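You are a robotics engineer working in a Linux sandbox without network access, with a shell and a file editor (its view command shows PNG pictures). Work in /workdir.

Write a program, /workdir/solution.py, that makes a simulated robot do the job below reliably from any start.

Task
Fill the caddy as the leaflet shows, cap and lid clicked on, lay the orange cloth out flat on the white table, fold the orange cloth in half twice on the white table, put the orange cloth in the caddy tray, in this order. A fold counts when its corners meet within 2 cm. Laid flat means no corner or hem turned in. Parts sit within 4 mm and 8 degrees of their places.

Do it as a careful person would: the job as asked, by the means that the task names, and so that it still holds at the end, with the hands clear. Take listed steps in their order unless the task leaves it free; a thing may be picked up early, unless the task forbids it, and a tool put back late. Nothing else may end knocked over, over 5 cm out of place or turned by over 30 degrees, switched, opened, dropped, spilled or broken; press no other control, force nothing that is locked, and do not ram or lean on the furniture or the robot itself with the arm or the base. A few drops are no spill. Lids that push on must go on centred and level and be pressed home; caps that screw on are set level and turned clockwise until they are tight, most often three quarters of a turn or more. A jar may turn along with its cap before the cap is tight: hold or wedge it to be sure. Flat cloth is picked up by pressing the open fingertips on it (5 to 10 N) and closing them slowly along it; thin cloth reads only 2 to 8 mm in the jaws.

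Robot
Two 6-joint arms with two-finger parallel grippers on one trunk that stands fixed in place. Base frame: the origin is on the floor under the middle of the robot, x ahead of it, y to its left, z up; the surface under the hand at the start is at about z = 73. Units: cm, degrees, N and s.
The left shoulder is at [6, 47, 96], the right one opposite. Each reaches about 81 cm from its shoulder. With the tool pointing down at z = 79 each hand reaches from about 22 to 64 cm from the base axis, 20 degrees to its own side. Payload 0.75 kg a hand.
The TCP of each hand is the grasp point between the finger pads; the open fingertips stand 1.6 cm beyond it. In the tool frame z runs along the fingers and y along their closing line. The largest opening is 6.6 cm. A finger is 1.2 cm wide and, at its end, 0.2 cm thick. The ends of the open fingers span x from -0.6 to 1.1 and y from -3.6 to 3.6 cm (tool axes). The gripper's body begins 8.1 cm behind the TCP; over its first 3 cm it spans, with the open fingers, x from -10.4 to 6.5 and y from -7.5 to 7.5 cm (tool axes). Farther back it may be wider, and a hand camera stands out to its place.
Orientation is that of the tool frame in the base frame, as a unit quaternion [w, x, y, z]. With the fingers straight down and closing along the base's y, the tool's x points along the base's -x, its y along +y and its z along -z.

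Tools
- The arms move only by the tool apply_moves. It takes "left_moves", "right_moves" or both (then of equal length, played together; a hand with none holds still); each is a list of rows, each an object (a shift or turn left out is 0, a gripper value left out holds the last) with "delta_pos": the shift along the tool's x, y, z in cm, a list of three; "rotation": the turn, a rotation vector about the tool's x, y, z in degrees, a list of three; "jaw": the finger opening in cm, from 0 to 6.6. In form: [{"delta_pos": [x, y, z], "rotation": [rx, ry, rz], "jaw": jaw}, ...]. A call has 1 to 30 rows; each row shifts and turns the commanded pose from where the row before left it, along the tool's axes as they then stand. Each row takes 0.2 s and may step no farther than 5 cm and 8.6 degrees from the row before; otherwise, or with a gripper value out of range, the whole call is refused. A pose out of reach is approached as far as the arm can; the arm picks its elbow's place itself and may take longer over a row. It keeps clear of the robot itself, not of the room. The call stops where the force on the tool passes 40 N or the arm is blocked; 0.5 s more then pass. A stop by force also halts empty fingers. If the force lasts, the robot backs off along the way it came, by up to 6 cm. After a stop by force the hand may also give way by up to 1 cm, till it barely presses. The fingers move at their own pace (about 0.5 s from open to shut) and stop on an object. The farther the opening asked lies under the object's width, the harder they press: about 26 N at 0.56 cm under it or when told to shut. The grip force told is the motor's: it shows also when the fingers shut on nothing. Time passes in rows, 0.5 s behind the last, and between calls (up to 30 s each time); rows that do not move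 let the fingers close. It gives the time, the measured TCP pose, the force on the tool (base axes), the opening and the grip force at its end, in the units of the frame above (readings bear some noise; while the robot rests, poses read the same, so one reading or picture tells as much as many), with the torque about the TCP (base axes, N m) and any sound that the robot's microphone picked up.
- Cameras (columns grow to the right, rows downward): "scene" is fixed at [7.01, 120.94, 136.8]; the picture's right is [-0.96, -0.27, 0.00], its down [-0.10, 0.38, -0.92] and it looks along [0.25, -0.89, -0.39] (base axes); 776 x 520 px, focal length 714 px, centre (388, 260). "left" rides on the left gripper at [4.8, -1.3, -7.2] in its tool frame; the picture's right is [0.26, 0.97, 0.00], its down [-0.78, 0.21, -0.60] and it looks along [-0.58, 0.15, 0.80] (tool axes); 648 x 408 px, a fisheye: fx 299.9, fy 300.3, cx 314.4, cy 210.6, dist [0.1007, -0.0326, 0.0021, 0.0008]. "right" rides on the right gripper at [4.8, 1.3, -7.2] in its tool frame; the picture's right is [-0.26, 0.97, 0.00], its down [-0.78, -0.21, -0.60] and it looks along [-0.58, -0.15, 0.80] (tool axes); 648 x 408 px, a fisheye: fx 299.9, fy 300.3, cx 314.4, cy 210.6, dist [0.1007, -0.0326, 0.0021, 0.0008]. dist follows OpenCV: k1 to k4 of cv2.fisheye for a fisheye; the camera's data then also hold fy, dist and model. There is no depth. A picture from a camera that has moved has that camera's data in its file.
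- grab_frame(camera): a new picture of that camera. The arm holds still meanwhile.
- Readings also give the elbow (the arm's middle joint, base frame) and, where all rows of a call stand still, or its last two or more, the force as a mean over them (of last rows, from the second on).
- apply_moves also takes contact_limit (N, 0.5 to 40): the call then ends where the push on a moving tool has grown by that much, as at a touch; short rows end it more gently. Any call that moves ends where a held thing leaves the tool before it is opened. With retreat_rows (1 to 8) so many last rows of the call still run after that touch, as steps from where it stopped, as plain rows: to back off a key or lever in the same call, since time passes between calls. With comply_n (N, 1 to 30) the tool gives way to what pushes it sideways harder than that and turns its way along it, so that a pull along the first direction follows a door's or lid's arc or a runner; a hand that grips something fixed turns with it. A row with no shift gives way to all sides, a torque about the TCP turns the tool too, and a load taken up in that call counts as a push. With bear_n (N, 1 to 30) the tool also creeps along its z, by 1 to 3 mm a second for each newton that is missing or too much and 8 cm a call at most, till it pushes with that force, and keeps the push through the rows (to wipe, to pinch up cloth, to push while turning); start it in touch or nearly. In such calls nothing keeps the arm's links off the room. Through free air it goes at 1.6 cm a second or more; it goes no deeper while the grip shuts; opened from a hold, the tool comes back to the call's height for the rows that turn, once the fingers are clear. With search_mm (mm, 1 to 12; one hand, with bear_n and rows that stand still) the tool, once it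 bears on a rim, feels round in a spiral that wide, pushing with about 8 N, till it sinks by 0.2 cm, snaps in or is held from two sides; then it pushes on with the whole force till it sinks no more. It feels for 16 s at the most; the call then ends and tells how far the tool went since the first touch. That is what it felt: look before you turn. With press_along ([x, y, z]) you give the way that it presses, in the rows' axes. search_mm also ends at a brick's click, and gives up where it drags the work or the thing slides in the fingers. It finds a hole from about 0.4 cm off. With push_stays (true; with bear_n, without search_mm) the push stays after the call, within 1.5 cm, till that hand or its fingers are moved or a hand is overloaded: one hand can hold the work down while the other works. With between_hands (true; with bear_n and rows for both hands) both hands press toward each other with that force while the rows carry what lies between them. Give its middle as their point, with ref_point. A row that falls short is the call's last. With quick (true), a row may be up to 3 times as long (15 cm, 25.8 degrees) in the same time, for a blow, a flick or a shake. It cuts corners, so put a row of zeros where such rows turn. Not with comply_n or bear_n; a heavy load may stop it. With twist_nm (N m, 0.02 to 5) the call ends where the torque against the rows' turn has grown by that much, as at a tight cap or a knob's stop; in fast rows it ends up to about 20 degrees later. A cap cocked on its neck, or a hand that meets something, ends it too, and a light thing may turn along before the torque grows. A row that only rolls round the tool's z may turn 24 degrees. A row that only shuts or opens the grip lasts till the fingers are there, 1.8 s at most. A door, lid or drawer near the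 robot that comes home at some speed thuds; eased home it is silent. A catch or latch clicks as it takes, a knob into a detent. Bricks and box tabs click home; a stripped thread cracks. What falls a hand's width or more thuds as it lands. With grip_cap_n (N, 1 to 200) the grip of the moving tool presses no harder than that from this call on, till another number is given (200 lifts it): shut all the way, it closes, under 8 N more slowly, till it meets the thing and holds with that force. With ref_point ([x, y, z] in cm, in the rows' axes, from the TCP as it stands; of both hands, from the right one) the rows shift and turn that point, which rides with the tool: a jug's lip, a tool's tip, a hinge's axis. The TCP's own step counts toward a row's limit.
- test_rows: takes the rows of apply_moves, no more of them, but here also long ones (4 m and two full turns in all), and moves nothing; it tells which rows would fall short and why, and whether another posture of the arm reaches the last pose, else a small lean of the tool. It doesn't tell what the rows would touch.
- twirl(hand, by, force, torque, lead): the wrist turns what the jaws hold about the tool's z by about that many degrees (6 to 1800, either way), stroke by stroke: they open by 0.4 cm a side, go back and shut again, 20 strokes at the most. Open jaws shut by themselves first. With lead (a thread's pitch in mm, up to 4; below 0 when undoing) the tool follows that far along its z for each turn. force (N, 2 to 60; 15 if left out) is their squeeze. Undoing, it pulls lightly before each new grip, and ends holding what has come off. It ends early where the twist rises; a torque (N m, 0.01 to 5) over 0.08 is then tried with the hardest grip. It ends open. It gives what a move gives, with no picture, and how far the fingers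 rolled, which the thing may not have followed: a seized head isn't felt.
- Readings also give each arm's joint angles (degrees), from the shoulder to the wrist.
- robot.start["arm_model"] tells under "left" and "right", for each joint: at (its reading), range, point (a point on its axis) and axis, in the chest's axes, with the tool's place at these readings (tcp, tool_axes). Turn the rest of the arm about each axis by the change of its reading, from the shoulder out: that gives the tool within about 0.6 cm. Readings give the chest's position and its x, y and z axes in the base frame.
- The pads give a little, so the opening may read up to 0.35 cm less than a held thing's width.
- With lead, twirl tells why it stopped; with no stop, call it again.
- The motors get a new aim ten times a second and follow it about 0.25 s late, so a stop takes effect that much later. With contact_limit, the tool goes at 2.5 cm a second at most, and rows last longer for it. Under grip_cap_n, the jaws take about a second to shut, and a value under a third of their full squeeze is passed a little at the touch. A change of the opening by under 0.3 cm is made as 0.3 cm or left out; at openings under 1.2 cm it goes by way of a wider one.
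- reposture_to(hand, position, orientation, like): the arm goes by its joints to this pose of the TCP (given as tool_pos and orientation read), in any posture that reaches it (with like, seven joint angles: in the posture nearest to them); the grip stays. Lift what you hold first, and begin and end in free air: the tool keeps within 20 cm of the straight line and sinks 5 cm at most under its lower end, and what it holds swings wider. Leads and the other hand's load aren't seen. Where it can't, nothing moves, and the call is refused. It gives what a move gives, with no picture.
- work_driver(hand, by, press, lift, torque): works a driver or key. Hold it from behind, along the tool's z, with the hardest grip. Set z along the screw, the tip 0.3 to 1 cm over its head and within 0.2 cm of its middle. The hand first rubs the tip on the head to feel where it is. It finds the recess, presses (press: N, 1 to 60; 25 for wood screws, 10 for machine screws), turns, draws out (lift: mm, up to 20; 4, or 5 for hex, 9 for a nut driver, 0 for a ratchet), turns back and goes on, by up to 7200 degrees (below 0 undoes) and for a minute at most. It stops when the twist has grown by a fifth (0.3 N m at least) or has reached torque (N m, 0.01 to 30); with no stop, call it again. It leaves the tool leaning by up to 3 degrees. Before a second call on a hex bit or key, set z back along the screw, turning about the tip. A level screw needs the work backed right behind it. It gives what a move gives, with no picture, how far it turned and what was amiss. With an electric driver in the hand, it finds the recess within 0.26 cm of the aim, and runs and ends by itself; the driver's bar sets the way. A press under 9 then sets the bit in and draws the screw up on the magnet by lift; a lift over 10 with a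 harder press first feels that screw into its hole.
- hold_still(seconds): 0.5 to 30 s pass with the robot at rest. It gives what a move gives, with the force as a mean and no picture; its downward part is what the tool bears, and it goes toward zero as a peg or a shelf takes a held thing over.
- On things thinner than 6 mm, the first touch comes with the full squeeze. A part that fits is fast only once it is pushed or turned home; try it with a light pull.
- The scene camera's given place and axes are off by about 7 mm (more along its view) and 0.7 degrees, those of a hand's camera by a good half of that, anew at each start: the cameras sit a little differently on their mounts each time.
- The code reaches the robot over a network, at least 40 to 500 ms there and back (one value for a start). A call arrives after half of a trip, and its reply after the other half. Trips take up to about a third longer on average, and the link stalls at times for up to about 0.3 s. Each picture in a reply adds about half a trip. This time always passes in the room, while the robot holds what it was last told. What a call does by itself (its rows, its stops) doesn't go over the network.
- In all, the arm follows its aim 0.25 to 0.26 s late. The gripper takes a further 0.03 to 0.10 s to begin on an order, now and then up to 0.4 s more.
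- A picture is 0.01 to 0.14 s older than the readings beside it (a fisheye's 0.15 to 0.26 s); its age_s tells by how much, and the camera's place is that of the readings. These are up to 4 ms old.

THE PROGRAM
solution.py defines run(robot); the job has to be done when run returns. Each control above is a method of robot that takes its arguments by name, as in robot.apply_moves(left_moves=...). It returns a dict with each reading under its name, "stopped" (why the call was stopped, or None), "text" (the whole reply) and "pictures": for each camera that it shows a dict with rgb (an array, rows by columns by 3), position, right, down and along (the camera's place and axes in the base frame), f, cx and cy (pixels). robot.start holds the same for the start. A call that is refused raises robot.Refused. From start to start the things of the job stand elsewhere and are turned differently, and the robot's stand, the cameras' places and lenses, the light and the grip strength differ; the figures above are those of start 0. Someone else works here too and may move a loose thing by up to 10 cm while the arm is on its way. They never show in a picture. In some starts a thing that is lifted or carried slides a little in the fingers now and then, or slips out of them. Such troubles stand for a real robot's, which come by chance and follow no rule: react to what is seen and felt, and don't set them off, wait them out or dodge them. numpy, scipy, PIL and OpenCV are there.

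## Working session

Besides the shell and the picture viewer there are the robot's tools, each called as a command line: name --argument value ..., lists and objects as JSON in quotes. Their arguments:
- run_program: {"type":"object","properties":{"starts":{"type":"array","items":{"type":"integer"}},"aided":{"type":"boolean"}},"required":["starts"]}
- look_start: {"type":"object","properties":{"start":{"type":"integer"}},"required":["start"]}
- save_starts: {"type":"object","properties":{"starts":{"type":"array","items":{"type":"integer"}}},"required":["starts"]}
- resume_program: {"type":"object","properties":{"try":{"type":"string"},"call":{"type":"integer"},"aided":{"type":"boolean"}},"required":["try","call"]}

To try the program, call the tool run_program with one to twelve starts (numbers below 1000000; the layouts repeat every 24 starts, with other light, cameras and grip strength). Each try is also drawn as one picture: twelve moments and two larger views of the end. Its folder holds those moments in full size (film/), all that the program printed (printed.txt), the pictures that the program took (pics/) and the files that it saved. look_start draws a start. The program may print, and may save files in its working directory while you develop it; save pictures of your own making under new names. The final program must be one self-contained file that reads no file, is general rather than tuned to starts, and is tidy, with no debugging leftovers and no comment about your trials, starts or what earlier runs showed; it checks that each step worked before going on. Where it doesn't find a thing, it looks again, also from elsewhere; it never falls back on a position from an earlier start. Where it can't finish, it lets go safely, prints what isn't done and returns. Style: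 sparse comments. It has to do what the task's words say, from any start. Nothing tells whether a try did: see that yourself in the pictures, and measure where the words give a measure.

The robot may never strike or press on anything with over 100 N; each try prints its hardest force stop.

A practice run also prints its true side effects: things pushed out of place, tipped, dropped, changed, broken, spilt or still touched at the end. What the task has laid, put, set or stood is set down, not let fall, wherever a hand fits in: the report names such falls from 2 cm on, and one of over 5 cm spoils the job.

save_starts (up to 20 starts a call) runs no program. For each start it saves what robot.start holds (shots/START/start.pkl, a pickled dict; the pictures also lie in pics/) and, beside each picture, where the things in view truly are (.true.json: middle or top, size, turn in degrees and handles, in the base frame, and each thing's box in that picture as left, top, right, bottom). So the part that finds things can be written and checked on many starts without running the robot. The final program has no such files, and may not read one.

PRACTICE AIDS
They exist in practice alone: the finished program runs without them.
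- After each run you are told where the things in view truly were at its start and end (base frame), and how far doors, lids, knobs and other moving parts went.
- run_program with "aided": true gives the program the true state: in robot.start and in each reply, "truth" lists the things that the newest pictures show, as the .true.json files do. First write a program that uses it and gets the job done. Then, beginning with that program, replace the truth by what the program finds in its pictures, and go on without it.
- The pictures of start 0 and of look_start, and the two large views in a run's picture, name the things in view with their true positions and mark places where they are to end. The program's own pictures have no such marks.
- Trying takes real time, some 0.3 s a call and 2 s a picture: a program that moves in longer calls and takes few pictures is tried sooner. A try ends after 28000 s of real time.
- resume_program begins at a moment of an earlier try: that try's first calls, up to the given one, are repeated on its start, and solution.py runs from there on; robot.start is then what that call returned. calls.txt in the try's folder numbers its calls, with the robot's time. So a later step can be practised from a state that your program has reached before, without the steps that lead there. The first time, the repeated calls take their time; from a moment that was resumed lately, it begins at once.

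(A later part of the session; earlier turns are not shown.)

```bash
cd /workdir && cat tmp/f3t.py && python tmp/f3t.py 062 && python tmp/f2t.py 062 | cut -c1-260; ls runs/062_start198/pics | head -8; ls runs/062_start198/pics | wc -l
```

```text
import sys,re,glob,numpy as np
np.set_printoptions(precision=1,suppress=True,linewidth=200)
def C(l):
    if 'SURVEY' in l: return np.array(list(map(float,re.search(r'\[([^\]]*)\]',l).group(1).split()))).reshape(4,3)
    v=re.findall(r'\[([^\]]*)\]',l.split('|')[-1]) if '|' in l else []
    return np.array([list(map(float,x.split())) for x in v]) if len(v)==4 else None
def A(l,k=0): return np.array(list(map(float,re.findall(r'\[([^\]\[]*)\]',l)[k].replace(',',' ').split())))
def v(a): return '(%4.1f,%4.1f)'%(a[0],a[1])
for d in sorted(glob.glob('runs/%s_start*'%sys.argv[1])):
    L=open(d+'/notes.txt').read().split('\n'); mode=0
    for i,l in enumerate(L):
        w=l.split(); c=C(l) if w else None
        if len(w)<2: continue
        if w[1]=='SURVEY' and mode==0: pre=c; sn=w[2]
        if w[1]=='down' and l.count('array')==2:
            o=np.argsort(pre[:,0]); n=sorted(o[:2],key=lambda k:-pre[k,1]); f=sorted(o[2:],key=lambda k:-pre[k,1]); od=[n[0],f[0],f[1],n[1]]
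        if w[1]=='landed' and mode==0 and c is not None: last=c
        if w[1]=='Hem' and w[2]=='l': hem=l; dep=float(w[w.index('depth')+1]); ins=float(w[w.index('inset')+1]) ; cor=A(l); gap=w[-1]
        if w[1]=='land' and w[2]=='behind': mode=1; c0=c
        if mode==1:
            if w[1]=='land' and w[2]=='l': tg=A(l); c1=c
            if w[1]=='down': hand=A(l,1); c2=c
            if w[1]=='released':
                mode=0; u=last[od[0],:2]-last[od[3],:2]; u/=np.linalg.norm(u); R=np.array([[u[1],-u[0]],u]); F=lambda p:R@(p[:2])
                print(d[-3:],sn,'g',gap,'d%.1f'%dep,'sk%3.0f'%np.degrees(np.arctan2(u[0],u[1])),'cor-true',v(F(cor)-F(last[od[3]])),v(F(cor)-F(last[od[2]])),'slip1',v(F(c1[od[0]])-F(last[od[0]])),'sight',v(F(tg)-F(c1[od[0]])),'slip2',v(F(c[od[0]])-F(c1[od[0]])),
                  'hand-bot',v(F(hand)-F(c[od[0]])+(-ins,dep)),'top-hand',v(F(c[od[3]])-F(hand)-(-ins,dep)),v(F(c[od[2]])-F(hand)-(-ins,dep)),'z',c[od[2:],2]-73)
197 6 g 0.3 d3.8 sk 17 cor-true ( 0.6, 0.1) ( 1.8,-1.8) slip1 ( 0.3, 3.3) sight (-1.1, 0.4) slip2 (-0.0, 0.1) hand-bot (-0.7, 0.0) top-hand ( 0.5,-2.2) (-0.2,-2.6) z [0.2 4.2]
198 6 g 0.36 d3.8 sk 21 cor-true ( 0.2, 0.1) (-0.3,-1.5) slip1 ( 0.3,-0.5) sight (-0.0, 0.1) slip2 (-0.7, 1.5) hand-bot ( 0.6,-2.1) top-hand (-0.2,-0.1) (-0.6,-0.9) z [1.4 2.5]
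198 18 g 0.19 d3.8 sk 14 cor-true ( 0.5,-0.2) (-0.7,-0.8) slip1 ( 0.3,-0.9) sight ( 0.3, 0.2) slip2 (-0.4, 0.4) hand-bot ( 1.2,-0.9) top-hand ( 0.7,-1.0) ( 2.0, 0.2) z [1.1 0.8]
200 8 g 0.32 d3.7 sk -1 cor-true (-0.1,-0.2) (-0.8,-1.7) slip1 ( 0.0, 0.7) sight (-0.0,-0.1) slip2 ( 0.0, 0.1) hand-bot ( 0.1,-0.6) top-hand (-0.1, 0.2) ( 0.9, 0.1) z [0.7 1.6]
201 17 g 0.2 d3.3 sk  4 cor-true ( 0.7,-0.5) ( 0.4,-0.2) slip1 ( 0.5, 0.6) sight (-0.0, 0.3) slip2 (-0.0, 0.1) hand-bot (-0.3,-0.0) top-hand ( 1.1,-0.6) ( 0.6, 0.6) z [1.1 1.2]
202 7 g 0.28 d3.7 sk  1 cor-true ( 0.2,-0.4) (-0.8, 0.2) slip1 ( 0.2, 0.7) sight (-0.4, 0.2) slip2 (-0.1,-0.2) hand-bot ( 0.0, 0.1) top-hand (-0.1,-1.8) ( 1.6,-0.6) z [1.4 1.1]
202 15 g 0.22 d3.4 sk 16 cor-true ( 0.1,-0.3) (-1.6, 0.2) slip1 ( 0.1,-1.6) sight ( 0.2, 0.5) slip2 ( 0.1, 0.1) hand-bot ( 0.3,-0.2) top-hand ( 1.5,-0.6) ( 2.5, 1.3) z [2.4 1.8]
203 16 g 0.42 d3.8 sk  5 cor-true ( 0.3,-0.4) (-0.7,-0.1) slip1 ( 0.1, 0.1) sight (-0.3,-0.1) slip2 (-0.0, 0.1) hand-bot ( 0.1,-0.5) top-hand ( 0.7, 0.9) ( 2.1, 2.3) z [0.6 1.4]
205 7 g 0.31 d3.7 sk 17 cor-true (-0.1,-0.0) (-0.4,-1.0) slip1 (-0.2,-1.6) sight (-0.6,-0.2) slip2 ( 0.0, 0.0) hand-bot ( 0.0,-0.5) top-hand ( 0.3,-0.8) ( 0.5,-0.5) z [2.6 2.8]
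205 16 g 0.2 d3.8 sk -0 cor-true (-0.8, 0.3) (-0.4, 0.1) slip1 (-0.2, 1.4) sight (-0.2,-0.3) slip2 ( 0.0, 0.1) hand-bot ( 0.0,-1.0) top-hand ( 1.2,-1.3) ( 0.2,-0.8) z [1.6 0.8]
207 7 g 0.23 d4.1 sk-14 cor-true (-1.5, 0.4) ( 0.6, 0.1) slip1 ( 0.0,-1.2) sight ( 0.3, 0.5) slip2 ( 0.0, 0.0) hand-bot ( 0.5, 0.1) top-hand ( 3.8,-1.7) ( 1.5, 0.8) z [1.2 2.4]
208 15 g 0.34 d3.2 sk  0 cor-true ( 0.0, 0.0) (-0.5,-0.0) slip1 ( 0.1,-0.9) sight (-0.1, 0.1) slip2 (-0.3, 0.1) hand-bot ( 0.8,-0.3) top-hand (-0.4, 0.3) ( 0.3, 0.8) z [0.9 1.8]

197 #6 [314] d3.76 g0.3 behind 0.0 pre L(-2.1,0.7) R(0.7,2.5)
    rele (-2.1,1.0)(-1.6,-2.2)(-0.8,-2.0) M4.6;  B15.84x13.84/0.922 land0 cr0.0; land0 cr3.6; land1 cr3.7 (-2.2,0.8)(-1.6,-2.4)(-1.3,-1.7) M3.4; 
198 #6 [254] d3.76 g0.36 behind 0.0 pre L(-0.1,-0.2) R(1.9,1.6)
    rele (0.1,-0.1)(-1.0,-2.8)(-0.4,-2.2) M3.3;  B14.61x14.19/0.954 land0 cr3.9; land1 cr2.0 (0.1,0.0)(-1.2,-2.1)(-1.1,-1.7) M2.6; land0 cr1.0;  B14.42x14.16/0.972 slide SURV (0.0,0.0)(-1.3,-2.1)(-1.2,-1.7) M2.7; B14.67x14.40/0.945 GATEDGATED [0.1 1.2 2.5 2.5 
198 #18 [530] d3.75 g0.19 behind 0.0 pre L(0.1,-0.5) R(1.7,0.6)
    rele (0.2,-0.4)(2.9,-1.4)(1.4,-2.3) M3.3;  B14.13x14.07/0.967 land0 cr2.8; land1 cr1.9 (0.1,-0.4)(2.7,-1.9)(-0.3,-1.9) M3.3; land0 cr3.0; land1 cr1.1 (0.2,-0.3)(2.7,-1.8)(-0.1,-1.8) M3.2;  B14.62x14.20/0.942 slide SURV (0.1,-0.3)(2.6,-1.7)(-0.2,-1.7) M3.1;
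200 #8 [285] d3.67 g0.32 behind 0.0 pre L(0.5,0.1) R(0.7,1.5)
    rele (0.7,0.3)(1.0,-0.4)(0.0,-0.4) M1.7;  B14.74x14.08/0.944 land0 cr2.3; land1 cr0.7 (0.7,0.3)(0.5,-0.4)(-0.3,-0.5) M1.5; land0 cr0.6;  B14.74x14.13/0.946 slide SURV (0.6,0.3)(0.5,-0.4)(-0.4,-0.4) M1.5; B14.49x14.21/0.957 STOW B15.09x14.89/0.881 END1.2 ] 
201 #17 [487] d3.28 g0.2 behind 0.0 pre L(0.2,-0.2) R(0.3,-0.3)
    rele (0.0,-0.2)(0.3,0.6)(0.7,-0.7) M1.5;  B15.34x14.33/0.891 land0 cr0.0; land0 cr1.3;  B15.47x14.35/0.882 slide SURV (0.0,-0.3)(-0.1,0.5)(0.1,-0.8) M1.3; B15.17x14.40/0.918 STOW B14.47x14.16/0.949 END1.2 ] [0.3 0.5 0.6 1.5 1.8 1.9] 3656
202 #7 [263] d3.67 g0.28 behind 0.0 pre L(-0.7,-0.8) R(1.0,-0.6)
    rele (-0.7,-0.7)(1.6,-0.5)(-0.1,-1.7) M2.4;  B14.41x13.90/0.929 land0 cr2.2; land1 cr2.0 (-0.9,-0.7)(1.3,-0.5)(-0.4,-1.7) M2.3; land0 cr4.0; land1 cr3.5 (-0.9,-0.8)(0.9,-0.2)(-0.6,-1.7) M2.1;  
202 #15 [443] d3.35 g0.22 behind 0.0 pre L(0.6,-0.5) R(1.5,-0.9)
    rele (0.3,-0.7)(3.0,0.3)(1.5,-1.3) M3.8;  B15.26x13.79/0.894 land0 cr0.0; land0 cr3.4; land1 cr0.0 (0.0,-0.6)(2.5,1.0)(1.1,-1.1) M3.0;  B15.31x13.88/0.912 slide SURV (-0.1,-0.6)(2.6,1.0)(1.1,-1.1) M3.2; B15.24x13.80/0.922 GATEDGATED [1.2 1.4 2.1 2.7 2.9 3.
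203 #16 [530] d3.81 g0.42 behind 0.0 pre L(0.3,-0.5) R(1.0,-0.4)
    rele (-0.1,-0.4)(2.3,1.6)(0.8,0.3) M3.2;  B15.06x14.99/0.859 land0 cr5.5; land1 cr0.0 (-0.4,-0.2)(0.9,2.0)(-1.0,0.9) M2.6; land0 cr0.0;  B14.76x14.47/0.969 slide SURV (-0.3,-0.2)(0.9,2.0)(-1.0,0.9) M2.6; B15.88x14.37/0.931 
205 #7 [293] d3.72 g0.31 behind 0.0 pre L(-1.9,-2.2) R(0.6,0.8)
    rele (-1.9,-2.2)(0.2,-1.1)(-0.1,-1.3) M3.2;  B14.46x14.01/0.905 land0 cr1.4; land1 cr1.3 (-2.6,-2.1)(-0.1,-0.9)(-0.4,-1.0) M3.3; land0 cr1.3;  B14.93x13.65/0.909 slide SURV (-2.5,-2.1)(0.0,-0.9)(-0.4,-0.9) M3.3; B14.83x14.49/0.885 GATEDGATED [0.4 1.6 1.8 2
205 #16 [464] d3.77 g0.2 behind 0.0 pre L(-0.1,-0.4) R(-0.4,0.2)
    rele (-0.1,-0.4)(0.2,-1.8)(1.3,-2.3) M2.7;  B14.20x13.80/0.970 land0 cr3.2; land1 cr2.2 (-0.2,-0.4)(-0.3,-1.9)(0.1,-2.1) M2.4; land0 cr2.8; land1 cr2.5 (-0.1,-0.4)(-0.2,-1.9)(0.2,-2.1) M2.4;  B14.19x13.98/0.976 slide SURV (-0.2,-0.5)(-0.2,-2.0)(0.1,-2.2) M
207 #7 [281] d4.1 g0.23 behind 0.0 pre L(0.3,-1.4) R(-2.1,-0.1)
    rele (0.6,-1.3)(1.7,1.3)(4.5,-0.6) M5.0;  B14.58x14.26/0.879 land0 cr5.7; land1 cr5.6 (0.3,-1.3)(1.5,1.4)(4.2,-0.4) M4.5; 
208 #15 [433] d3.17 g0.34 behind 0.0 pre L(0.3,-0.5) R(0.5,0.0)
    rele (0.0,-0.5)(1.1,0.5)(0.4,0.0) M1.5;  B14.00x13.80/0.948 land0 cr0.8; land0 cr0.8;  B14.00x13.80/0.951 slide SURV (0.1,-0.5)(1.1,0.5)(0.4,0.0) M1.5; B13.80x13.80/0.958 STOW B14.37x13.66/0.960 END1.9 ] [0.3 1.1 1.2 1.2 1.2 1.6] 3227
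000_left.json
000_left.png
000_right.json
000_right.png
000_scene.json
000_scene.png
004_right.json
004_right.png
316
```

```bash
cd /workdir && for s in 200 205 198 201; do echo == $s; grep -n -A22 "Hem r 0.*depth" runs/062_start$s/notes.txt | tail -1 >/dev/null; tail -22 runs/062_start$s/notes.txt | cut -c1-250; done
```

```text
== 200
299    landed l 0 [28.1 25.6] True creased 2.38 | [28.8 26.  73.2] [28.1 25.7 73.1] [28.1 25.3 74.6] [29.1 25.3 73.7]
302    wipe0 [30.4 23.3] 0 0 L [33.6 20.5 73.2] 0.51 | 
307    wipe0 [28.1 25.6] 0 4 L [31.3 22.7 73.3] 0.45 | 
311    landed l 1 [28.7 24.9] True creased 0.74 | [29.8 25.3 73.2] [29.1 25.  73.1] [28.8 24.5 74. ] [29.6 24.6 73.7]
313    landed l 0 [42.5 25. ] True creased 0.61 | [29.8 25.3 73.2] [29.1 25.  73.1] [28.8 24.5 74. ] [29.6 24.6 73.7]
315 SURVEY 10 area 0.27 open 0.27 [29.8 25.3 73.2 29.1 25.  73.1 28.8 24.5 74.  29.6 24.6 73.7] [0.8 0.9 0.9 0.9 1.1 1.5]  t 2007
315    box 14.74 x 14.13 fill 0.946 | 
319    slide0 [36.6 18.8 73.3] [-0.1 12.7 -0.2] L [36.6 18.8 73.3] 1.98 | 
321    slide1 [35.5  1.6 73.6] [ 0.6 13.7 -1.1] L [35.5  1.6 73.6] 1.98 | 
324 SURVEY 11 area 0.27 open 0.27 [27.4  8.3 73.2 26.8  8.  73.1 26.4  7.6 74.  27.3  7.6 73.6] [0.7 0.8 0.8 1.  1.1 1.5]  t 2073
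324    box 14.49 x 14.21 fill 0.957 | 
334 STOP stopped in row 3 (right hand): the force on the tool passed its limit at 40 N (the reading
335   Hem r 0 corner [27.4 -5.7] off [1.  1.9 0.4] yaw 4 skew 0 pitch 0 op 4.2 depth 2.4 inset 7.08 level 0.0 margin 1.65 GAP 0.29
336    stow up R [47.4 -7.6 82.5] 0.19 | 
337    trail R [ 46.  -11.2  78.6] 0.19 | [36.7 -4.2 73.2] [36.2 -4.8 73.1] [36.7 -7.4 74.7] [37.  -4.8 73.6]
338    trail R [ 45.9 -20.8  78.3] 0.19 | [ 38.  -10.   73.2] [ 37.3 -10.5  73.1] [ 36.7 -13.2  73.9] [ 38.  -10.7  73.6]
339    trail R [ 45.9 -28.6  77.3] 0.19 | [ 38.5 -15.8  73.1] [ 37.9 -16.3  73.1] [ 36.5 -19.   75.6] [ 38.6 -16.2  73.7]
340    trail R [ 46.4 -36.2  76.6] 0.19 | [ 38.3 -23.2  73.8] [ 37.8 -23.6  73.7] [ 36.6 -27.1  74.3] [ 38.6 -23.7  74.2]
341    stow down [ 0.57 -5.98  1.66] R [ 46.3 -36.1  74.7] 0.19 | 
345    landed in tray [-9.38 -8.56] [6.03 7.14] 0.76 | [ 38.4 -23.2  73.8] [ 37.8 -23.6  73.7] [ 36.4 -26.9  74.2] [ 38.6 -23.6  74.2]
345    box 15.09 x 14.89 fill 0.881 | 
END [-7.37  6.85  0.8  -7.97  6.45  0.7  -9.35  3.14  1.2  -7.17  6.45  1.2 ] [0.6 0.7 0.9 3.6 4.  4.2] 2249
== 205
490    landed l 1 [28.8 25.8] True creased 2.28 | [28.7 24.2 74.2] [29.1 24.  74.2] [29.  26.1 73.1] [28.8 25.7 73.8]
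492    landed l 0 [42.  26.1] True creased 2.89 | [28.7 24.2 74.2] [29.1 24.  74.2] [29.  26.1 73.1] [28.8 25.7 73.8]
495    wipe0 [39.6 23.8] 0 0 L [37.4 20.5 73.3] 0.68 | 
500    wipe0 [42.  26.1] 0 0 L [39.8 22.8 73.3] 0.61 | 
504    landed l 1 [41.2 24.7] True creased 2.55 | [27.9 22.9 74.2] [28.3 22.7 74.2] [28.1 24.8 73.1] [28.  24.4 73.8]
506 SURVEY 18 area 0.27 open 0.27 [27.9 22.9 74.2 28.3 22.7 74.2 28.1 24.8 73.1 28.  24.4 73.8] [0.4 0.8 1.6 1.8 2.2 2.4]  t 2997
506    box 14.19 x 13.98 fill 0.976 | 
510    slide0 [35.2 17.6 73.4] [-0.  14.1 -2.4] L [35.2 17.6 73.4] 1.97 | 
512    slide1 [35.4  1.9 73.5] [ 0.7 13.7 -1.3] L [35.4  1.9 73.5] 1.99 | 
516 SURVEY 19 area 0.28 open 0.28 [27.   7.3 74.3 27.3  7.1 74.2 27.2  9.3 73.1 27.   8.8 73.8] [0.4 0.9 1.6 1.8 2.3 2.5]  t 3073
516    box 15.37 x 13.86 fill 0.972 | 
526 STOP stopped in row 2 (right hand): the force on the tool passed its limit at 40 N (the reading
527   Hem r 0 corner [27.  -5.3] off [0.9 2.5 0.6] yaw 1 skew 0 pitch 0 op 4.3 depth 2.93 inset 6.79 level 0.17 margin 1.0 GAP 0.85
528    stow up R [46.9 -6.8 82.8] 0.78 | 
529    trail R [ 45.6 -10.5  79.1] 0.78 | [39.1 -4.2 74.2] [40.3 -4.8 74.1] [38.8 -1.7 73.1] [38.8 -2.1 73.9]
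530    trail R [ 45.7 -15.7  78.7] 0.78 | [40.4 -5.9 74.2] [41.4 -6.8 74. ] [40.8 -3.5 73.1] [40.7 -3.9 73.9]
531    trail R [ 45.8 -23.6  77.7] 0.78 | [ 40.1 -12.6  75.4] [ 40.8 -13.8  76.2] [ 40.4 -10.8  73.1] [ 40.5 -10.6  73.9]
532    trail R [ 45.7 -31.5  76.4] 0.78 | [ 40.3 -19.8  74.8] [ 41.1 -20.9  74.7] [ 40.8 -17.1  73.7] [ 40.9 -17.5  74.7]
533    stow down [ 0.55 -6.08  2.31] R [ 46.  -31.3  75.3] 0.78 | 
537    landed in tray [-7.13 -8.94] [7.91 7.39] 0.76 | [ 40.3 -19.8  74.8] [ 41.1 -20.9  74.6] [ 40.8 -17.1  73.7] [ 40.9 -17.5  74.7]
537    box 15.30 x 13.77 fill 0.982 | 
END [-5.22  5.38  1.8  -4.41  4.28  1.6  -4.74  8.08  0.7  -4.64  7.68  1.7 ] [1.1 1.4 2.4 3.  3.4 3.9] 3222
== 198
552    wipe0 [34.8 24.2] 0 0 L [37.3 20.3 73.3] 0.62 | 
556    landed l 1 [34.9 23.3] True creased 1.99 | [34.4 21.7 73.3] [34.7 23.6 73.4] [34.8 23.2 73.5] [37.4 21.7 73.4]
558    landed l 0 [47.7 21. ] True creased 3.05 | [34.4 21.7 73.3] [34.7 23.6 73.4] [34.8 23.2 73.5] [37.4 21.7 73.4]
561    wipe0 [44.8 19.3] 0 0 L [41.8 17.1 73.2] 0.50 | 
566    wipe0 [47.7 21. ] 0 0 L [45.1 18.5 73.3] 0.58 | 
570    landed l 1 [47.3 19.3] True creased 1.18 | [34.  20.3 73.3] [34.1 22.1 73.4] [34.3 21.8 73.4] [36.8 20.3 73.4]
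573 SURVEY 20 area 0.27 open 0.26 [34.  20.3 73.3 34.1 22.1 73.4 34.3 21.8 73.4 36.8 20.3 73.4] [0.4 1.5 1.8 2.8 2.9 3.2]  t 3465
573    box 14.62 x 14.20 fill 0.942 | 
577    slide0 [40.3 13.9 73.4] [ 0.8 13.3 -0.8] L [40.3 13.9 73.4] 1.97 | 
579    slide1 [35.3  1.7 73.2] [ 1.3 13.6 -1.3] L [35.3  1.7 73.2] 1.99 | 
583 SURVEY 21 area 0.26 open 0.26 [27.4  8.5 73.3 27.6 10.2 73.3 27.7  9.9 73.4 30.2  8.5 73.4] [0.3 1.4 1.7 2.8 2.9 3.1]  t 3513
583    box 14.45 x 14.11 fill 0.945 | 
593   Hem r 0 corner [25.2 -3.9] off [0.9 3.1 0.7] yaw -10 skew 0 pitch 0 op 3.95 depth 3.15 inset 7.15 level 0.16 margin 0.85 GAP 0.26
594    stow up R [46.1 -5.4 82.6] 0.26 | 
595    trail R [45.8 -8.7 78.7] 0.26 | [38.8 -1.1 73.1] [39.3  0.6 73.5] [39.6  0.4 73.5] [42.3 -0.4 73.4]
596    trail R [ 45.9 -15.3  78.4] 0.26 | [40.1 -6.1 73.1] [41.2 -4.2 73.5] [41.5 -4.4 73.6] [44.  -5.6 73.4]
597    trail R [ 46.2 -23.1  77.5] 0.26 | [ 39.6 -13.5  74.2] [ 41.2 -10.6  73.3] [ 41.5 -10.7  73.4] [ 44.  -12.1  73.4]
598    trail R [ 46.4 -30.1  76.1] 0.26 | [ 39.8 -20.1  73.7] [ 41.4 -17.1  74.4] [ 41.6 -17.3  74.4] [ 44.2 -18.5  74. ]
599    stow down [ 0.33 -4.16  1.99] R [ 46.2 -29.4  75. ] 0.26 | 
603    landed in tray [-6.53 -7.06] [9.07 7.93] 0.79 | [ 39.5 -19.6  73.7] [ 41.4 -17.   74.3] [ 41.6 -16.9  74.3] [ 44.1 -18.1  74. ]
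603    box 15.32 x 14.90 fill 0.865 | 
END [-6.32  5.65  0.7  -4.41  8.24  1.3  -4.21  8.34  1.3  -1.71  7.13  1.  ] [0.2 2.8 2.9 3.3 3.5 4.8] 3616
== 201
496    released | [31.3 24.4 73.1] [32.  23.7 74.2] [31.6 25.  74.1] [31.3 24.2 73.7]
496    FOLD2 True | 
499 SURVEY 18 area 0.27 open 0.25 [31.3 24.4 73.1 32.  23.7 74.2 31.6 25.  74.1 31.3 24.2 73.7] [0.6 0.9 1.  1.2 1.4 1.5]  t 3472
499    box 15.34 x 14.33 fill 0.891 | 
502    landed l 0 [31.5 24.5] True creased 0.0 | [31.3 24.4 73.1] [32.  23.7 74.2] [31.6 25.  74.1] [31.3 24.2 73.7]
504    landed l 0 [44.7 23.9] True creased 1.3 | [31.3 24.4 73.1] [32.  23.7 74.2] [31.6 25.  74.1] [31.3 24.2 73.7]
507 SURVEY 19 area 0.27 open 0.25 [31.3 24.4 73.1 32.  23.7 74.2 31.6 25.  74.1 31.3 24.2 73.7] [0.6 0.9 1.  1.2 1.4 1.5]  t 3491
507    box 15.47 x 14.35 fill 0.882 | 
511    slide0 [38.2 19.1 73.3] [-0.3 13.6 -0.7] L [38.2 19.1 73.3] 1.96 | 
513    slide1 [35.4  1.7 73.4] [ 0.6 13.5 -1. ] L [35.4  1.7 73.4] 1.96 | 
517 SURVEY 20 area 0.28 open 0.26 [27.1  7.  73.1 27.2  6.2 73.9 27.   7.5 73.7 27.1  6.7 73.6] [0.6 0.6 0.8 0.8 1.1 1.3]  t 3545
517    box 15.17 x 14.40 fill 0.918 | 
527   Hem r 0 corner [26.6 -5.6] off [0.4 2.9 0.8] yaw 0 skew 0 pitch 0 op 4.25 depth 3.11 inset 6.67 level 0.24 margin 0.65 GAP 0.96
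528    stow up R [46.8 -6.4 82.6] 0.89 | 
529    trail R [ 46.  -14.2  78.9] 0.89 | [40.9 -4.  73.1] [41.3 -5.1 73.9] [40.8 -3.6 73.7] [40.9 -4.2 73.6]
530    trail R [ 46.4 -25.1  78.7] 0.89 | [ 42.  -13.9  73.1] [ 42.4 -15.1  73.8] [ 42.1 -13.5  73.7] [ 42.  -14.2  73.6]
531    trail R [ 46.7 -33.   77.7] 0.87 | [ 41.2 -20.7  73.1] [ 41.4 -21.8  74.2] [ 41.3 -20.2  73.1] [ 41.2 -20.8  73.2]
532    trail R [ 46.9 -40.6  76.8] 0.87 | [ 41.8 -27.2  73.7] [ 41.9 -29.   74.6] [ 42.  -27.1  74.3] [ 41.9 -27.4  74.2]
533    stow down [-0.65 -4.66  2.02] R [ 46.6 -39.5  75. ] 0.87 | 
537    landed in tray [-5.69 -8.44] [9.81 8.12] 0.77 | [ 41.8 -27.2  73.7] [ 42.  -28.9  74.5] [ 42.  -27.1  74.3] [ 41.9 -27.4  74.2]
537    box 14.47 x 14.16 fill 0.949 | 
END [-5.19  7.7   0.7  -5.02  5.99  1.5  -4.99  7.79  1.3  -5.09  7.49  1.2 ] [0.3 0.5 0.6 1.5 1.8 1.9] 3656
```

```bash
cd /workdir && cat > tmp/qv.py <<'E'
import cv2,numpy as np,re
L=[(197,7),(198,8),(198,20),(200,10),(201,19),(202,8),(202,17),(203,18),(205,9),(205,18),(207,8),(208,17)]
ims=[]
for s,k in L:
    im=cv2.imread('runs/062_start%d/s%02d.png'%(s,k))
    hsv=cv2.cvtColor(im,cv2.COLOR_BGR2HSV); m=(hsv[...,1]>110)&(hsv[...,0]>3)&(hsv[...,0]<25); m[:20]=0
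    n,lab,st,ce=cv2.connectedComponentsWithStats(m.astype(np.uint8)); i=1+st[1:,4].argmax(); x,y=ce[i]
    c=cv2.getRectSubPix(im,(125,125),(float(x),float(y))); c=cv2.resize(c,None,fx=3,fy=3,interpolation=cv2.INTER_CUBIC)
    cv2.putText(c,'%d/%d'%(s,k),(4,14),0,.5,(0,0,255),1); ims.append(c)
cv2.imwrite('tmp/m.png',np.vstack([np.hstack(ims[i:i+4]) for i in (0,4,8)]))
E
python tmp/qv.py; grep -h -A2 "STOP" runs/062_start*/notes.txt | grep -v "^--" | grep -A2 "40 N" | grep -E "Hem|Pinch" | awk '{print $2,$3,$NF}' | tr '\n' ';'; echo; grep -hE "^[0-9]+ +(Hem|Pinch)" runs/062_start*/notes.txt | awk '{print $2}' | sort | uniq -c; python tmp/ft.py 062 1 | cut -c1-230 | head -60
```

```text
Hem r 0.29;Hem r 0.85;
    110 Hem
    161 Pinch

197 #4 [245] F1 ['l d2.39 i3.25 lv-0.01 g0.2', 'r d2.11 i3.72 lv0.44 g0.2'] near (29.0,21.7) (27.0,-5.3) sides 25.8 26.0 z [0.5 0.1 0.6 1.2]
      down L(5.5,-0.3) R(3.4,2.7) nb(29.9,21.2)(27.4,-5.7); rele L(4.2,-0.3) R(6.1,1.0) nb(29.8,21.1)(21.8,-5.0); landl0 cr2.69 L(4.2,-0.3) R(6.1,1.0); landl1 cr0.65 L(-2.1,0.5) R(0.6,2.6); landr0 cr0.0 L(-2.1,0.5) R(0.6,2.6); =>T
197 #6 [315] F1 ['l d3.76 i5.5 lv0.01 g0.3'] near (31.0,-2.3) (30.3,-4.8) sides 6.3 9.1 z [0.4 0.1 1.2 0.1]
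      down L(-1.5,3.1) R(-2.1,8.0) nb(40.2,22.7)(42.8,16.9); rele L(-0.5,3.2) R(0.8,2.0) nb(39.1,22.7)(39.9,22.9); SURV L(-0.5,3.2) R(0.8,2.0); box 15.84 x 13.84 fill 0.922 
197 #16 [552] F1 ['l d1.65 i2.36 lv0.03 g0.38', 'r d2.03 i3.55 lv0.43 g0.23'] near (26.6,23.7) (25.9,-2.7) sides 25.6 25.3 z [0.1 1.  1.5 1.3]
      down L(2.4,-0.1) R(3.9,1.2) nb(27.4,23.3)(28.4,-3.0); rele L(0.2,-2.0) R(-1.7,2.2) nb(25.7,23.4)(28.1,-3.2); landl0 cr3.21 L(0.1,-2.0) R(-1.7,2.2); landl1 cr4.72 L(5.4,0.5) R(-0.7,1.6); landl2 cr0.0 L(-1.4,0.8) R(-4.4,2.2); 
198 #4 [185] F1 ['l d2.47 i2.78 lv-0.01 g0.17', 'r d2.3 i2.91 lv0.42 g0.19'] near (25.9,19.4) (25.7,-7.6) sides 27.3 26.2 z [0.4 0.9 0.9 1.3]
      down L(2.7,-0.1) R(2.7,1.8) nb(27.1,18.7)(27.3,-8.2); rele L(1.4,-0.2) R(1.8,1.9) nb(27.9,19.5)(21.8,-6.7); landl0 cr3.89 L(1.4,-0.2) R(1.8,1.9); landl1 cr0.0 L(-0.1,-0.2) R(1.7,1.8); landr0 cr0.0 L(-0.1,-0.2) R(1.7,1.8); =>
198 #6 [255] F1 ['l d3.76 i5.51 lv-0.14 g0.36'] near (29.8,-0.8) (27.9,-2.4) sides 8.2 10.0 z [0.3 0.7 0.1 0.2]
      down L(1.0,4.1) R(0.8,5.9) nb(37.1,18.5)(37.3,16.6); rele L(1.0,2.8) R(0.5,2.1) nb(37.0,21.4)(37.6,22.0); SURV L(1.0,2.8) R(0.5,2.1); box 14.61 x 14.19 fill 0.954 
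198 #16 [446] F1 ['l d2.65 i2.49 lv0.01 g0.17', 'r d2.17 i3.51 lv0.43 g0.22'] near (25.0,18.6) (25.7,-8.5) sides 27.6 26.1 z [0.2 0.8 0.3 1. ]
      down L(2.7,0.6) R(5.3,1.8) nb(27.2,17.8)(26.8,-9.1); rele L(0.2,-0.3) R(4.1,1.4) nb(28.2,18.2)(21.9,-8.1); landl0 cr0.57 L(0.2,-0.3) R(4.1,1.4); landr0 cr2.76 L(0.2,-0.3) R(4.1,1.4); landr1 cr3.47 L(0.3,-0.3) R(1.8,1.5); lan
198 #18 [531] F1 ['l d3.75 i5.52 lv-0.16 g0.19'] near (29.7,-0.6) (28.0,-1.2) sides 5.4 7.2 z [1.2 0.6 0.2 0.9]
      down L(-3.2,3.2) R(-1.4,3.0) nb(38.0,21.0)(36.3,20.7); rele L(-2.9,1.4) R(-1.2,1.9) nb(37.5,23.1)(36.0,22.2); SURV L(-2.9,1.4) R(-1.2,1.9); box 14.13 x 14.07 fill 0.967
199 #6 [227] F1 ['l d2.5 i2.9 lv-0.03 g0.2', 'r d2.25 i2.68 lv0.34 g0.2'] near (26.6,15.5) (25.7,-11.5) sides 26.9 26.2 z [0.1 0.1 0.2 1.5]
      down L(4.7,-0.8) R(3.6,-0.6) nb(25.5,16.6)(27.4,-10.1); rele L(4.8,-0.3) R(8.0,1.0) nb(21.5,16.2)(24.5,-10.3); landl0 cr1.0 L(4.8,-0.3) R(8.0,1.0); landl1 cr1.49 L(4.8,-0.2) R(8.1,1.0); landl2 cr2.44 L(4.4,-0.1) R(8.1,0.7); 
200 #6 [229] F1 ['l d2.6 i3.27 lv-0.05 g0.32', 'r d2.9 i3.18 lv0.26 g0.22'] near (24.1,13.0) (27.8,-13.6) sides 26.9 24.8 z [0.3 0.1 0.1 1.7]
      down L(1.2,0.3) R(4.1,2.7) nb(26.6,13.0)(27.2,-14.0); rele L(0.8,0.1) R(0.8,1.8) nb(22.6,12.0)(25.5,-15.0); landl0 cr1.05 L(0.8,0.1) R(0.8,1.8); landl1 cr0.72 L(0.5,0.1) R(0.8,1.7); landr0 cr1.31 L(0.5,0.1) R(0.8,1.7); landr
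200 #8 [286] F1 ['l d3.67 i5.31 lv0.07 g0.32'] near (28.6,25.0) (28.1,24.9) sides 0.9 0.7 z [0.4 0.2 0.2 0.1]
      down L(1.3,-2.7) R(0.7,-5.4) nb(28.8,26.0)(28.1,25.7); rele L(0.3,-0.7) R(0.0,-0.4) nb(28.8,26.0)(28.1,25.7); SURV L(0.3,-0.7) R(0.0,-0.4); box 14.74 x 14.08 fill 0.944
201 #6 [253] F1 ['l d2.06 i2.95 lv-0.05 g0.42', 'r d1.88 i2.84 lv0.46 g0.23'] near (26.6,14.3) (26.1,-12.5) sides 25.8 26.2 z [0.1 0.1 1.4 1.3]
      down L(8.0,0.0) R(2.0,-0.1) nb(23.8,14.2)(26.6,-12.4); rele L(6.0,1.3) R(6.8,0.8) nb(21.8,13.7)(22.7,-12.6); landl0 cr0.0 L(5.9,1.3) R(6.8,0.8); landr0 cr3.16 L(5.9,1.3) R(6.8,0.8); landr1 cr0.0 L(5.1,1.6) R(8.0,1.2); =>True
201 #15 [435] F1 ['l d2.66 i2.76 lv-0.02 g0.29', 'r d2.08 i3.27 lv0.52 g0.16'] near (25.7,15.2) (26.4,-11.1) sides 26.0 26.4 z [0.1 1.4 1.4 0.2]
      down L(5.1,1.2) R(1.7,-0.6) nb(24.8,14.7)(27.8,-10.5); rele L(0.7,0.0) R(0.2,-0.3) nb(22.8,15.9)(22.6,-10.5); landl0 cr0.77 L(0.7,0.0) R(0.2,-0.3); landl1 cr0.69 L(0.2,-0.2) R(0.2,-0.3); landr0 cr0.0 L(0.2,-0.2) R(0.2,-0.3);
201 #17 [488] F1 ['l d3.28 i5.23 lv-0.05 g0.2'] near (29.1,-2.8) (29.4,-3.1) sides 1.7 1.6 z [1.1 1.1 0.1 0.6]
      down L(-2.6,3.3) R(-1.5,2.3) nb(33.9,21.1)(33.0,22.0); rele L(-0.7,0.7) R(-0.3,-0.8) nb(32.0,23.7)(31.6,25.0); SURV L(-0.7,0.7) R(-0.3,-0.8); box 15.34 x 14.33 fill 0.891
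202 #5 [203] F1 ['l d2.3 i2.99 lv0.01 g0.17', 'r d1.9 i2.8 lv0.28 g0.22'] near (28.6,14.8) (26.7,-11.4) sides 25.9 25.6 z [0.8 0.1 0.1 1.3]
      down L(1.8,0.2) R(3.2,0.6) nb(29.8,13.6)(28.4,-12.5); rele L(-0.8,-0.6) R(2.8,-0.1) nb(25.1,13.8)(24.0,-12.7); landl0 cr2.09 L(-0.8,-0.6) R(2.8,-0.1); landl1 cr0.84 L(-0.7,-0.7) R(2.8,-0.1); landr0 cr2.59 L(-0.7,-0.7) R(2.8,
202 #7 [264] F1 ['l d3.67 i5.58 lv-0.06 g0.28'] near (28.3,24.2) (28.4,-1.9) sides 0.7 1.0 z [1.1 0.1 0.9 0.1]
      down L(0.7,0.6) R(1.8,0.9) nb(28.6,25.1)(30.0,23.8); rele L(0.7,0.7) R(1.7,1.2) nb(28.4,24.8)(29.0,23.8); SURV L(0.7,0.7) R(1.7,1.2); box 14.41 x 13.90 fill 0.929 
202 #13 [399] F1 ['l d1.16 i2.96 lv0.05 g0.87', 'r d2.21 i3.12 lv0.32 g0.17'] near (27.7,14.8) (27.1,-12.1) sides 25.6 26.5 z [0.1 0.1 1.4 0.7]
      down L(3.2,0.5) R(1.5,-0.2) nb(26.0,15.1)(29.0,-11.6); rele L(0.7,-0.3) R(1.5,-0.8) nb(26.8,15.9)(23.3,-10.5); landl0 cr0.0 L(0.7,-0.3) R(1.5,-0.8); landr0 cr0.0 L(0.7,-0.3) R(1.5,-0.8); =>True SURV L(0.7,-0.3) R(1.5,-0.8); 
202 #15 [444] F1 ['l d3.35 i5.36 lv-0.09 g0.22'] near (27.6,-1.6) (29.1,-2.5) sides 7.5 6.6 z [0.1 0.5 0.1 1.9]
      down L(-1.3,3.6) R(-3.0,0.8) nb(36.0,19.0)(38.2,21.1); rele L(-1.5,1.3) R(-2.7,-1.0) nb(36.3,21.4)(37.8,23.0); SURV L(-1.5,1.3) R(-2.7,-1.0); box 15.26 x 13.79 fill 0.894
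203 #4 [197] F1 ['l d1.69 i2.65 lv-0.06 g0.14', 'r d3.29 i3.76 lv0.68 g0.2'] near (28.8,21.3) (27.4,-5.8) sides 26.9 26.0 z [0.1 0.7 0.8 1.7]
      down L(2.6,0.9) R(3.8,1.8) nb(28.4,20.1)(29.2,-6.9); rele L(-1.5,0.0) R(-3.6,1.9) nb(27.5,20.0)(27.6,-7.0); landl0 cr0.0 L(-1.5,0.0) R(-3.6,1.9); landr0 cr4.59 L(-1.5,0.0) R(-3.6,1.9); landr1 cr6.49 L(-1.4,-0.1) R(-3.0,0.3);
203 #14 [470] F1 ['l d2.32 i2.57 lv-0.09 g0.2', 'r d2.13 i2.88 lv0.62 g0.17'] near (25.0,19.8) (24.0,-6.4) sides 27.4 27.5 z [0.1 0.1 0.1 0.3]
      down L(3.9,-0.2) R(2.1,-0.9) nb(25.4,22.0)(26.2,-4.1); rele L(1.2,-0.9) R(1.0,-0.4) nb(25.2,22.4)(23.0,-3.9); landl0 cr1.29 L(1.2,-0.9) R(1.0,-0.4); landl1 cr1.1 L(0.2,-0.6) R(1.0,-0.4); landr0 cr1.58 L(0.2,-0.6) R(1.0,-0.4)
203 #16 [531] F1 ['l d3.81 i5.69 lv-0.01 g0.42'] near (29.3,-4.5) (30.3,-4.9) sides 2.1 1.4 z [0.1 0.1 0.1 1.5]
      down L(-2.9,1.8) R(-2.3,0.4) nb(34.4,20.3)(34.1,21.2); rele L(-0.8,-0.3) R(-2.4,-2.0) nb(32.3,22.4)(33.8,23.7); SURV L(-0.8,-0.3) R(-2.4,-2.0); box 15.06 x 14.99 fill 0.859
204 #15 [319] F1 ['l d1.25 i2.88 lv0.13 g0.22', 'r d1.26 i3.17 lv0.48 g0.22'] near (31.7,17.4) (31.2,-9.7) sides 25.9 26.0 z [0.1 0.2 0.1 0.5]
      down L(2.8,-0.4) R(4.0,2.6) nb(32.5,17.3)(29.3,-9.5); rele L(0.7,-0.3) R(3.5,0.9) nb(31.5,17.0)(26.6,-9.0); landl0 cr3.12 L(0.7,-0.3) R(3.5,0.9); landl1 cr0.0 L(-2.1,-0.1) R(2.5,0.5); landr0 cr0.0 L(-2.1,-0.1) R(2.5,0.5); =>
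205 #5 [221] F1 ['l d2.56 i2.89 lv-0.02 g0.22', 'r d2.12 i3.22 lv0.48 g0.29'] near (26.1,18.0) (26.3,-9.1) sides 26.9 25.7 z [0.2 0.1 0.1 1.5]
      down L(3.7,0.0) R(2.7,2.8) nb(27.2,18.0)(26.3,-8.6); rele L(1.1,-0.7) R(0.4,0.9) nb(23.9,18.1)(22.7,-9.1); landl0 cr3.43 L(1.1,-0.7) R(0.4,0.9); landl1 cr1.73 L(-1.1,-2.6) R(0.4,0.8); landl2 cr1.63 L(-1.4,-2.6) R(0.5,0.8); l
205 #7 [294] F1 ['l d3.72 i5.39 lv0.02 g0.31'] near (27.7,-0.6) (27.1,-1.4) sides 7.6 6.3 z [0.2 0.1 0.4 2. ]
      down L(0.6,6.0) R(-0.6,4.1) nb(34.0,17.4)(33.4,17.0); rele L(-0.2,1.1) R(-1.8,-0.9) nb(34.8,22.3)(34.5,22.1); SURV L(-0.2,1.1) R(-1.8,-0.9); box 14.46 x 14.01 fill 0.905 
205 #14 [397] F1 ['l d3.03 i2.63 lv-0.01 g0.17', 'r d1.69 i3.44 lv0.48 g0.58'] near (24.5,18.5) (26.0,-9.0) sides 27.7 25.2 z [0.1 0.1 0.1 1.2]
      down L(4.7,-1.2) R(1.9,0.6) nb(27.2,19.6)(27.7,-8.0); rele L(0.5,-0.6) R(-1.0,0.9) nb(27.3,19.6)(26.7,-7.9); landl0 cr1.15 L(0.5,-0.6) R(-1.0,0.9); landl1 cr0.6 L(0.0,-0.4) R(-1.0,0.9); landr0 cr5.08 L(0.0,-0.4) R(-1.0,0.9);
205 #16 [465] F1 ['l d3.77 i5.24 lv0.03 g0.2'] near (28.2,25.3) (28.0,-1.6) sides 0.1 0.4 z [1.  0.1 0.1 0.1]
      down L(0.2,0.4) R(1.3,0.0) nb(28.0,26.8)(28.7,23.8); rele L(0.1,0.4) R(1.1,-0.5) nb(28.0,26.8)(28.3,25.4); SURV L(0.1,0.4) R(1.1,-0.5); box 14.20 x 13.80 fill 0.970
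207 #5 [215] F1 ['l d2.26 i2.94 lv0.28 g0.18', 'r d2.83 i3.17 lv0.08 g0.21'] near (26.2,16.0) (26.2,-11.2) sides 27.6 27.3 z [0.2 0.2 0.2 0.2]
      down L(4.2,-1.3) R(3.9,-0.5) nb(26.7,16.2)(27.7,-10.7); rele L(-0.4,-1.6) R(-1.4,0.2) nb(21.5,16.0)(25.6,-11.0); landl0 cr0.0 L(-0.4,-1.6) R(-1.4,0.2); landr0 cr3.76 L(-0.4,-1.6) R(-1.4,0.2); landr1 cr0.0 L(-0.4,-1.5) R(-2.1
207 #7 [282] F1 ['l d4.1 i5.55 lv0.18 g0.23'] near (29.0,27.2) (29.3,25.8) sides 5.9 3.5 z [0.2 1.9 0.1 0.1]
      down L(4.4,-4.2) R(1.7,-1.4) nb(29.1,26.2)(29.7,24.9); rele L(4.5,-0.6) R(1.1,2.6) nb(29.1,26.2)(29.7,24.9); SURV L(4.5,-0.6) R(1.1,2.6); box 14.58 x 14.26 fill 0.879
208 #7 [243] F1 ['l d2.51 i2.98 lv0.02 g0.19', 'r d1.99 i2.56 lv0.14 g0.19'] near (28.8,16.3) (26.7,-10.7) sides 26.4 25.3 z [0.9 0.6 0.4 1.3]
      down L(2.6,-2.8) R(2.3,0.0) nb(29.9,15.9)(28.4,-11.2); rele L(-0.7,-1.5) R(0.6,0.0) nb(26.9,16.6)(23.1,-10.6); landl0 cr4.57 L(-0.7,-1.5) R(0.6,0.0); landl1 cr0.69 L(-2.6,-1.3) R(0.5,-0.2); landr0 cr0.92 L(-2.6,-1.3) R(0.5,-
208 #13 [379] F1 ['l d2.4 i3.26 lv-0.03 g0.15', 'r d2.77 i3.36 lv0.2 g0.25'] near (25.6,11.6) (26.7,-14.8) sides 26.9 26.1 z [0.6 0.1 0.1 1.3]
      down L(2.9,0.4) R(2.9,1.5) nb(26.9,12.0)(27.2,-14.3); rele L(0.2,-0.6) R(0.4,0.3) nb(25.7,12.2)(25.5,-14.1); landl0 cr0.54 L(0.2,-0.6) R(0.4,0.3); landr0 cr2.36 L(0.2,-0.6) R(0.4,0.3); landr1 cr0.0 L(0.2,-0.5) R(0.5,0.0); =>
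208 #15 [434] F1 ['l d3.17 i5.6 lv-0.19 g0.34'] near (28.4,25.2) (28.2,-1.4) sides 0.3 0.5 z [1.  0.1 1.7 0.4]
```

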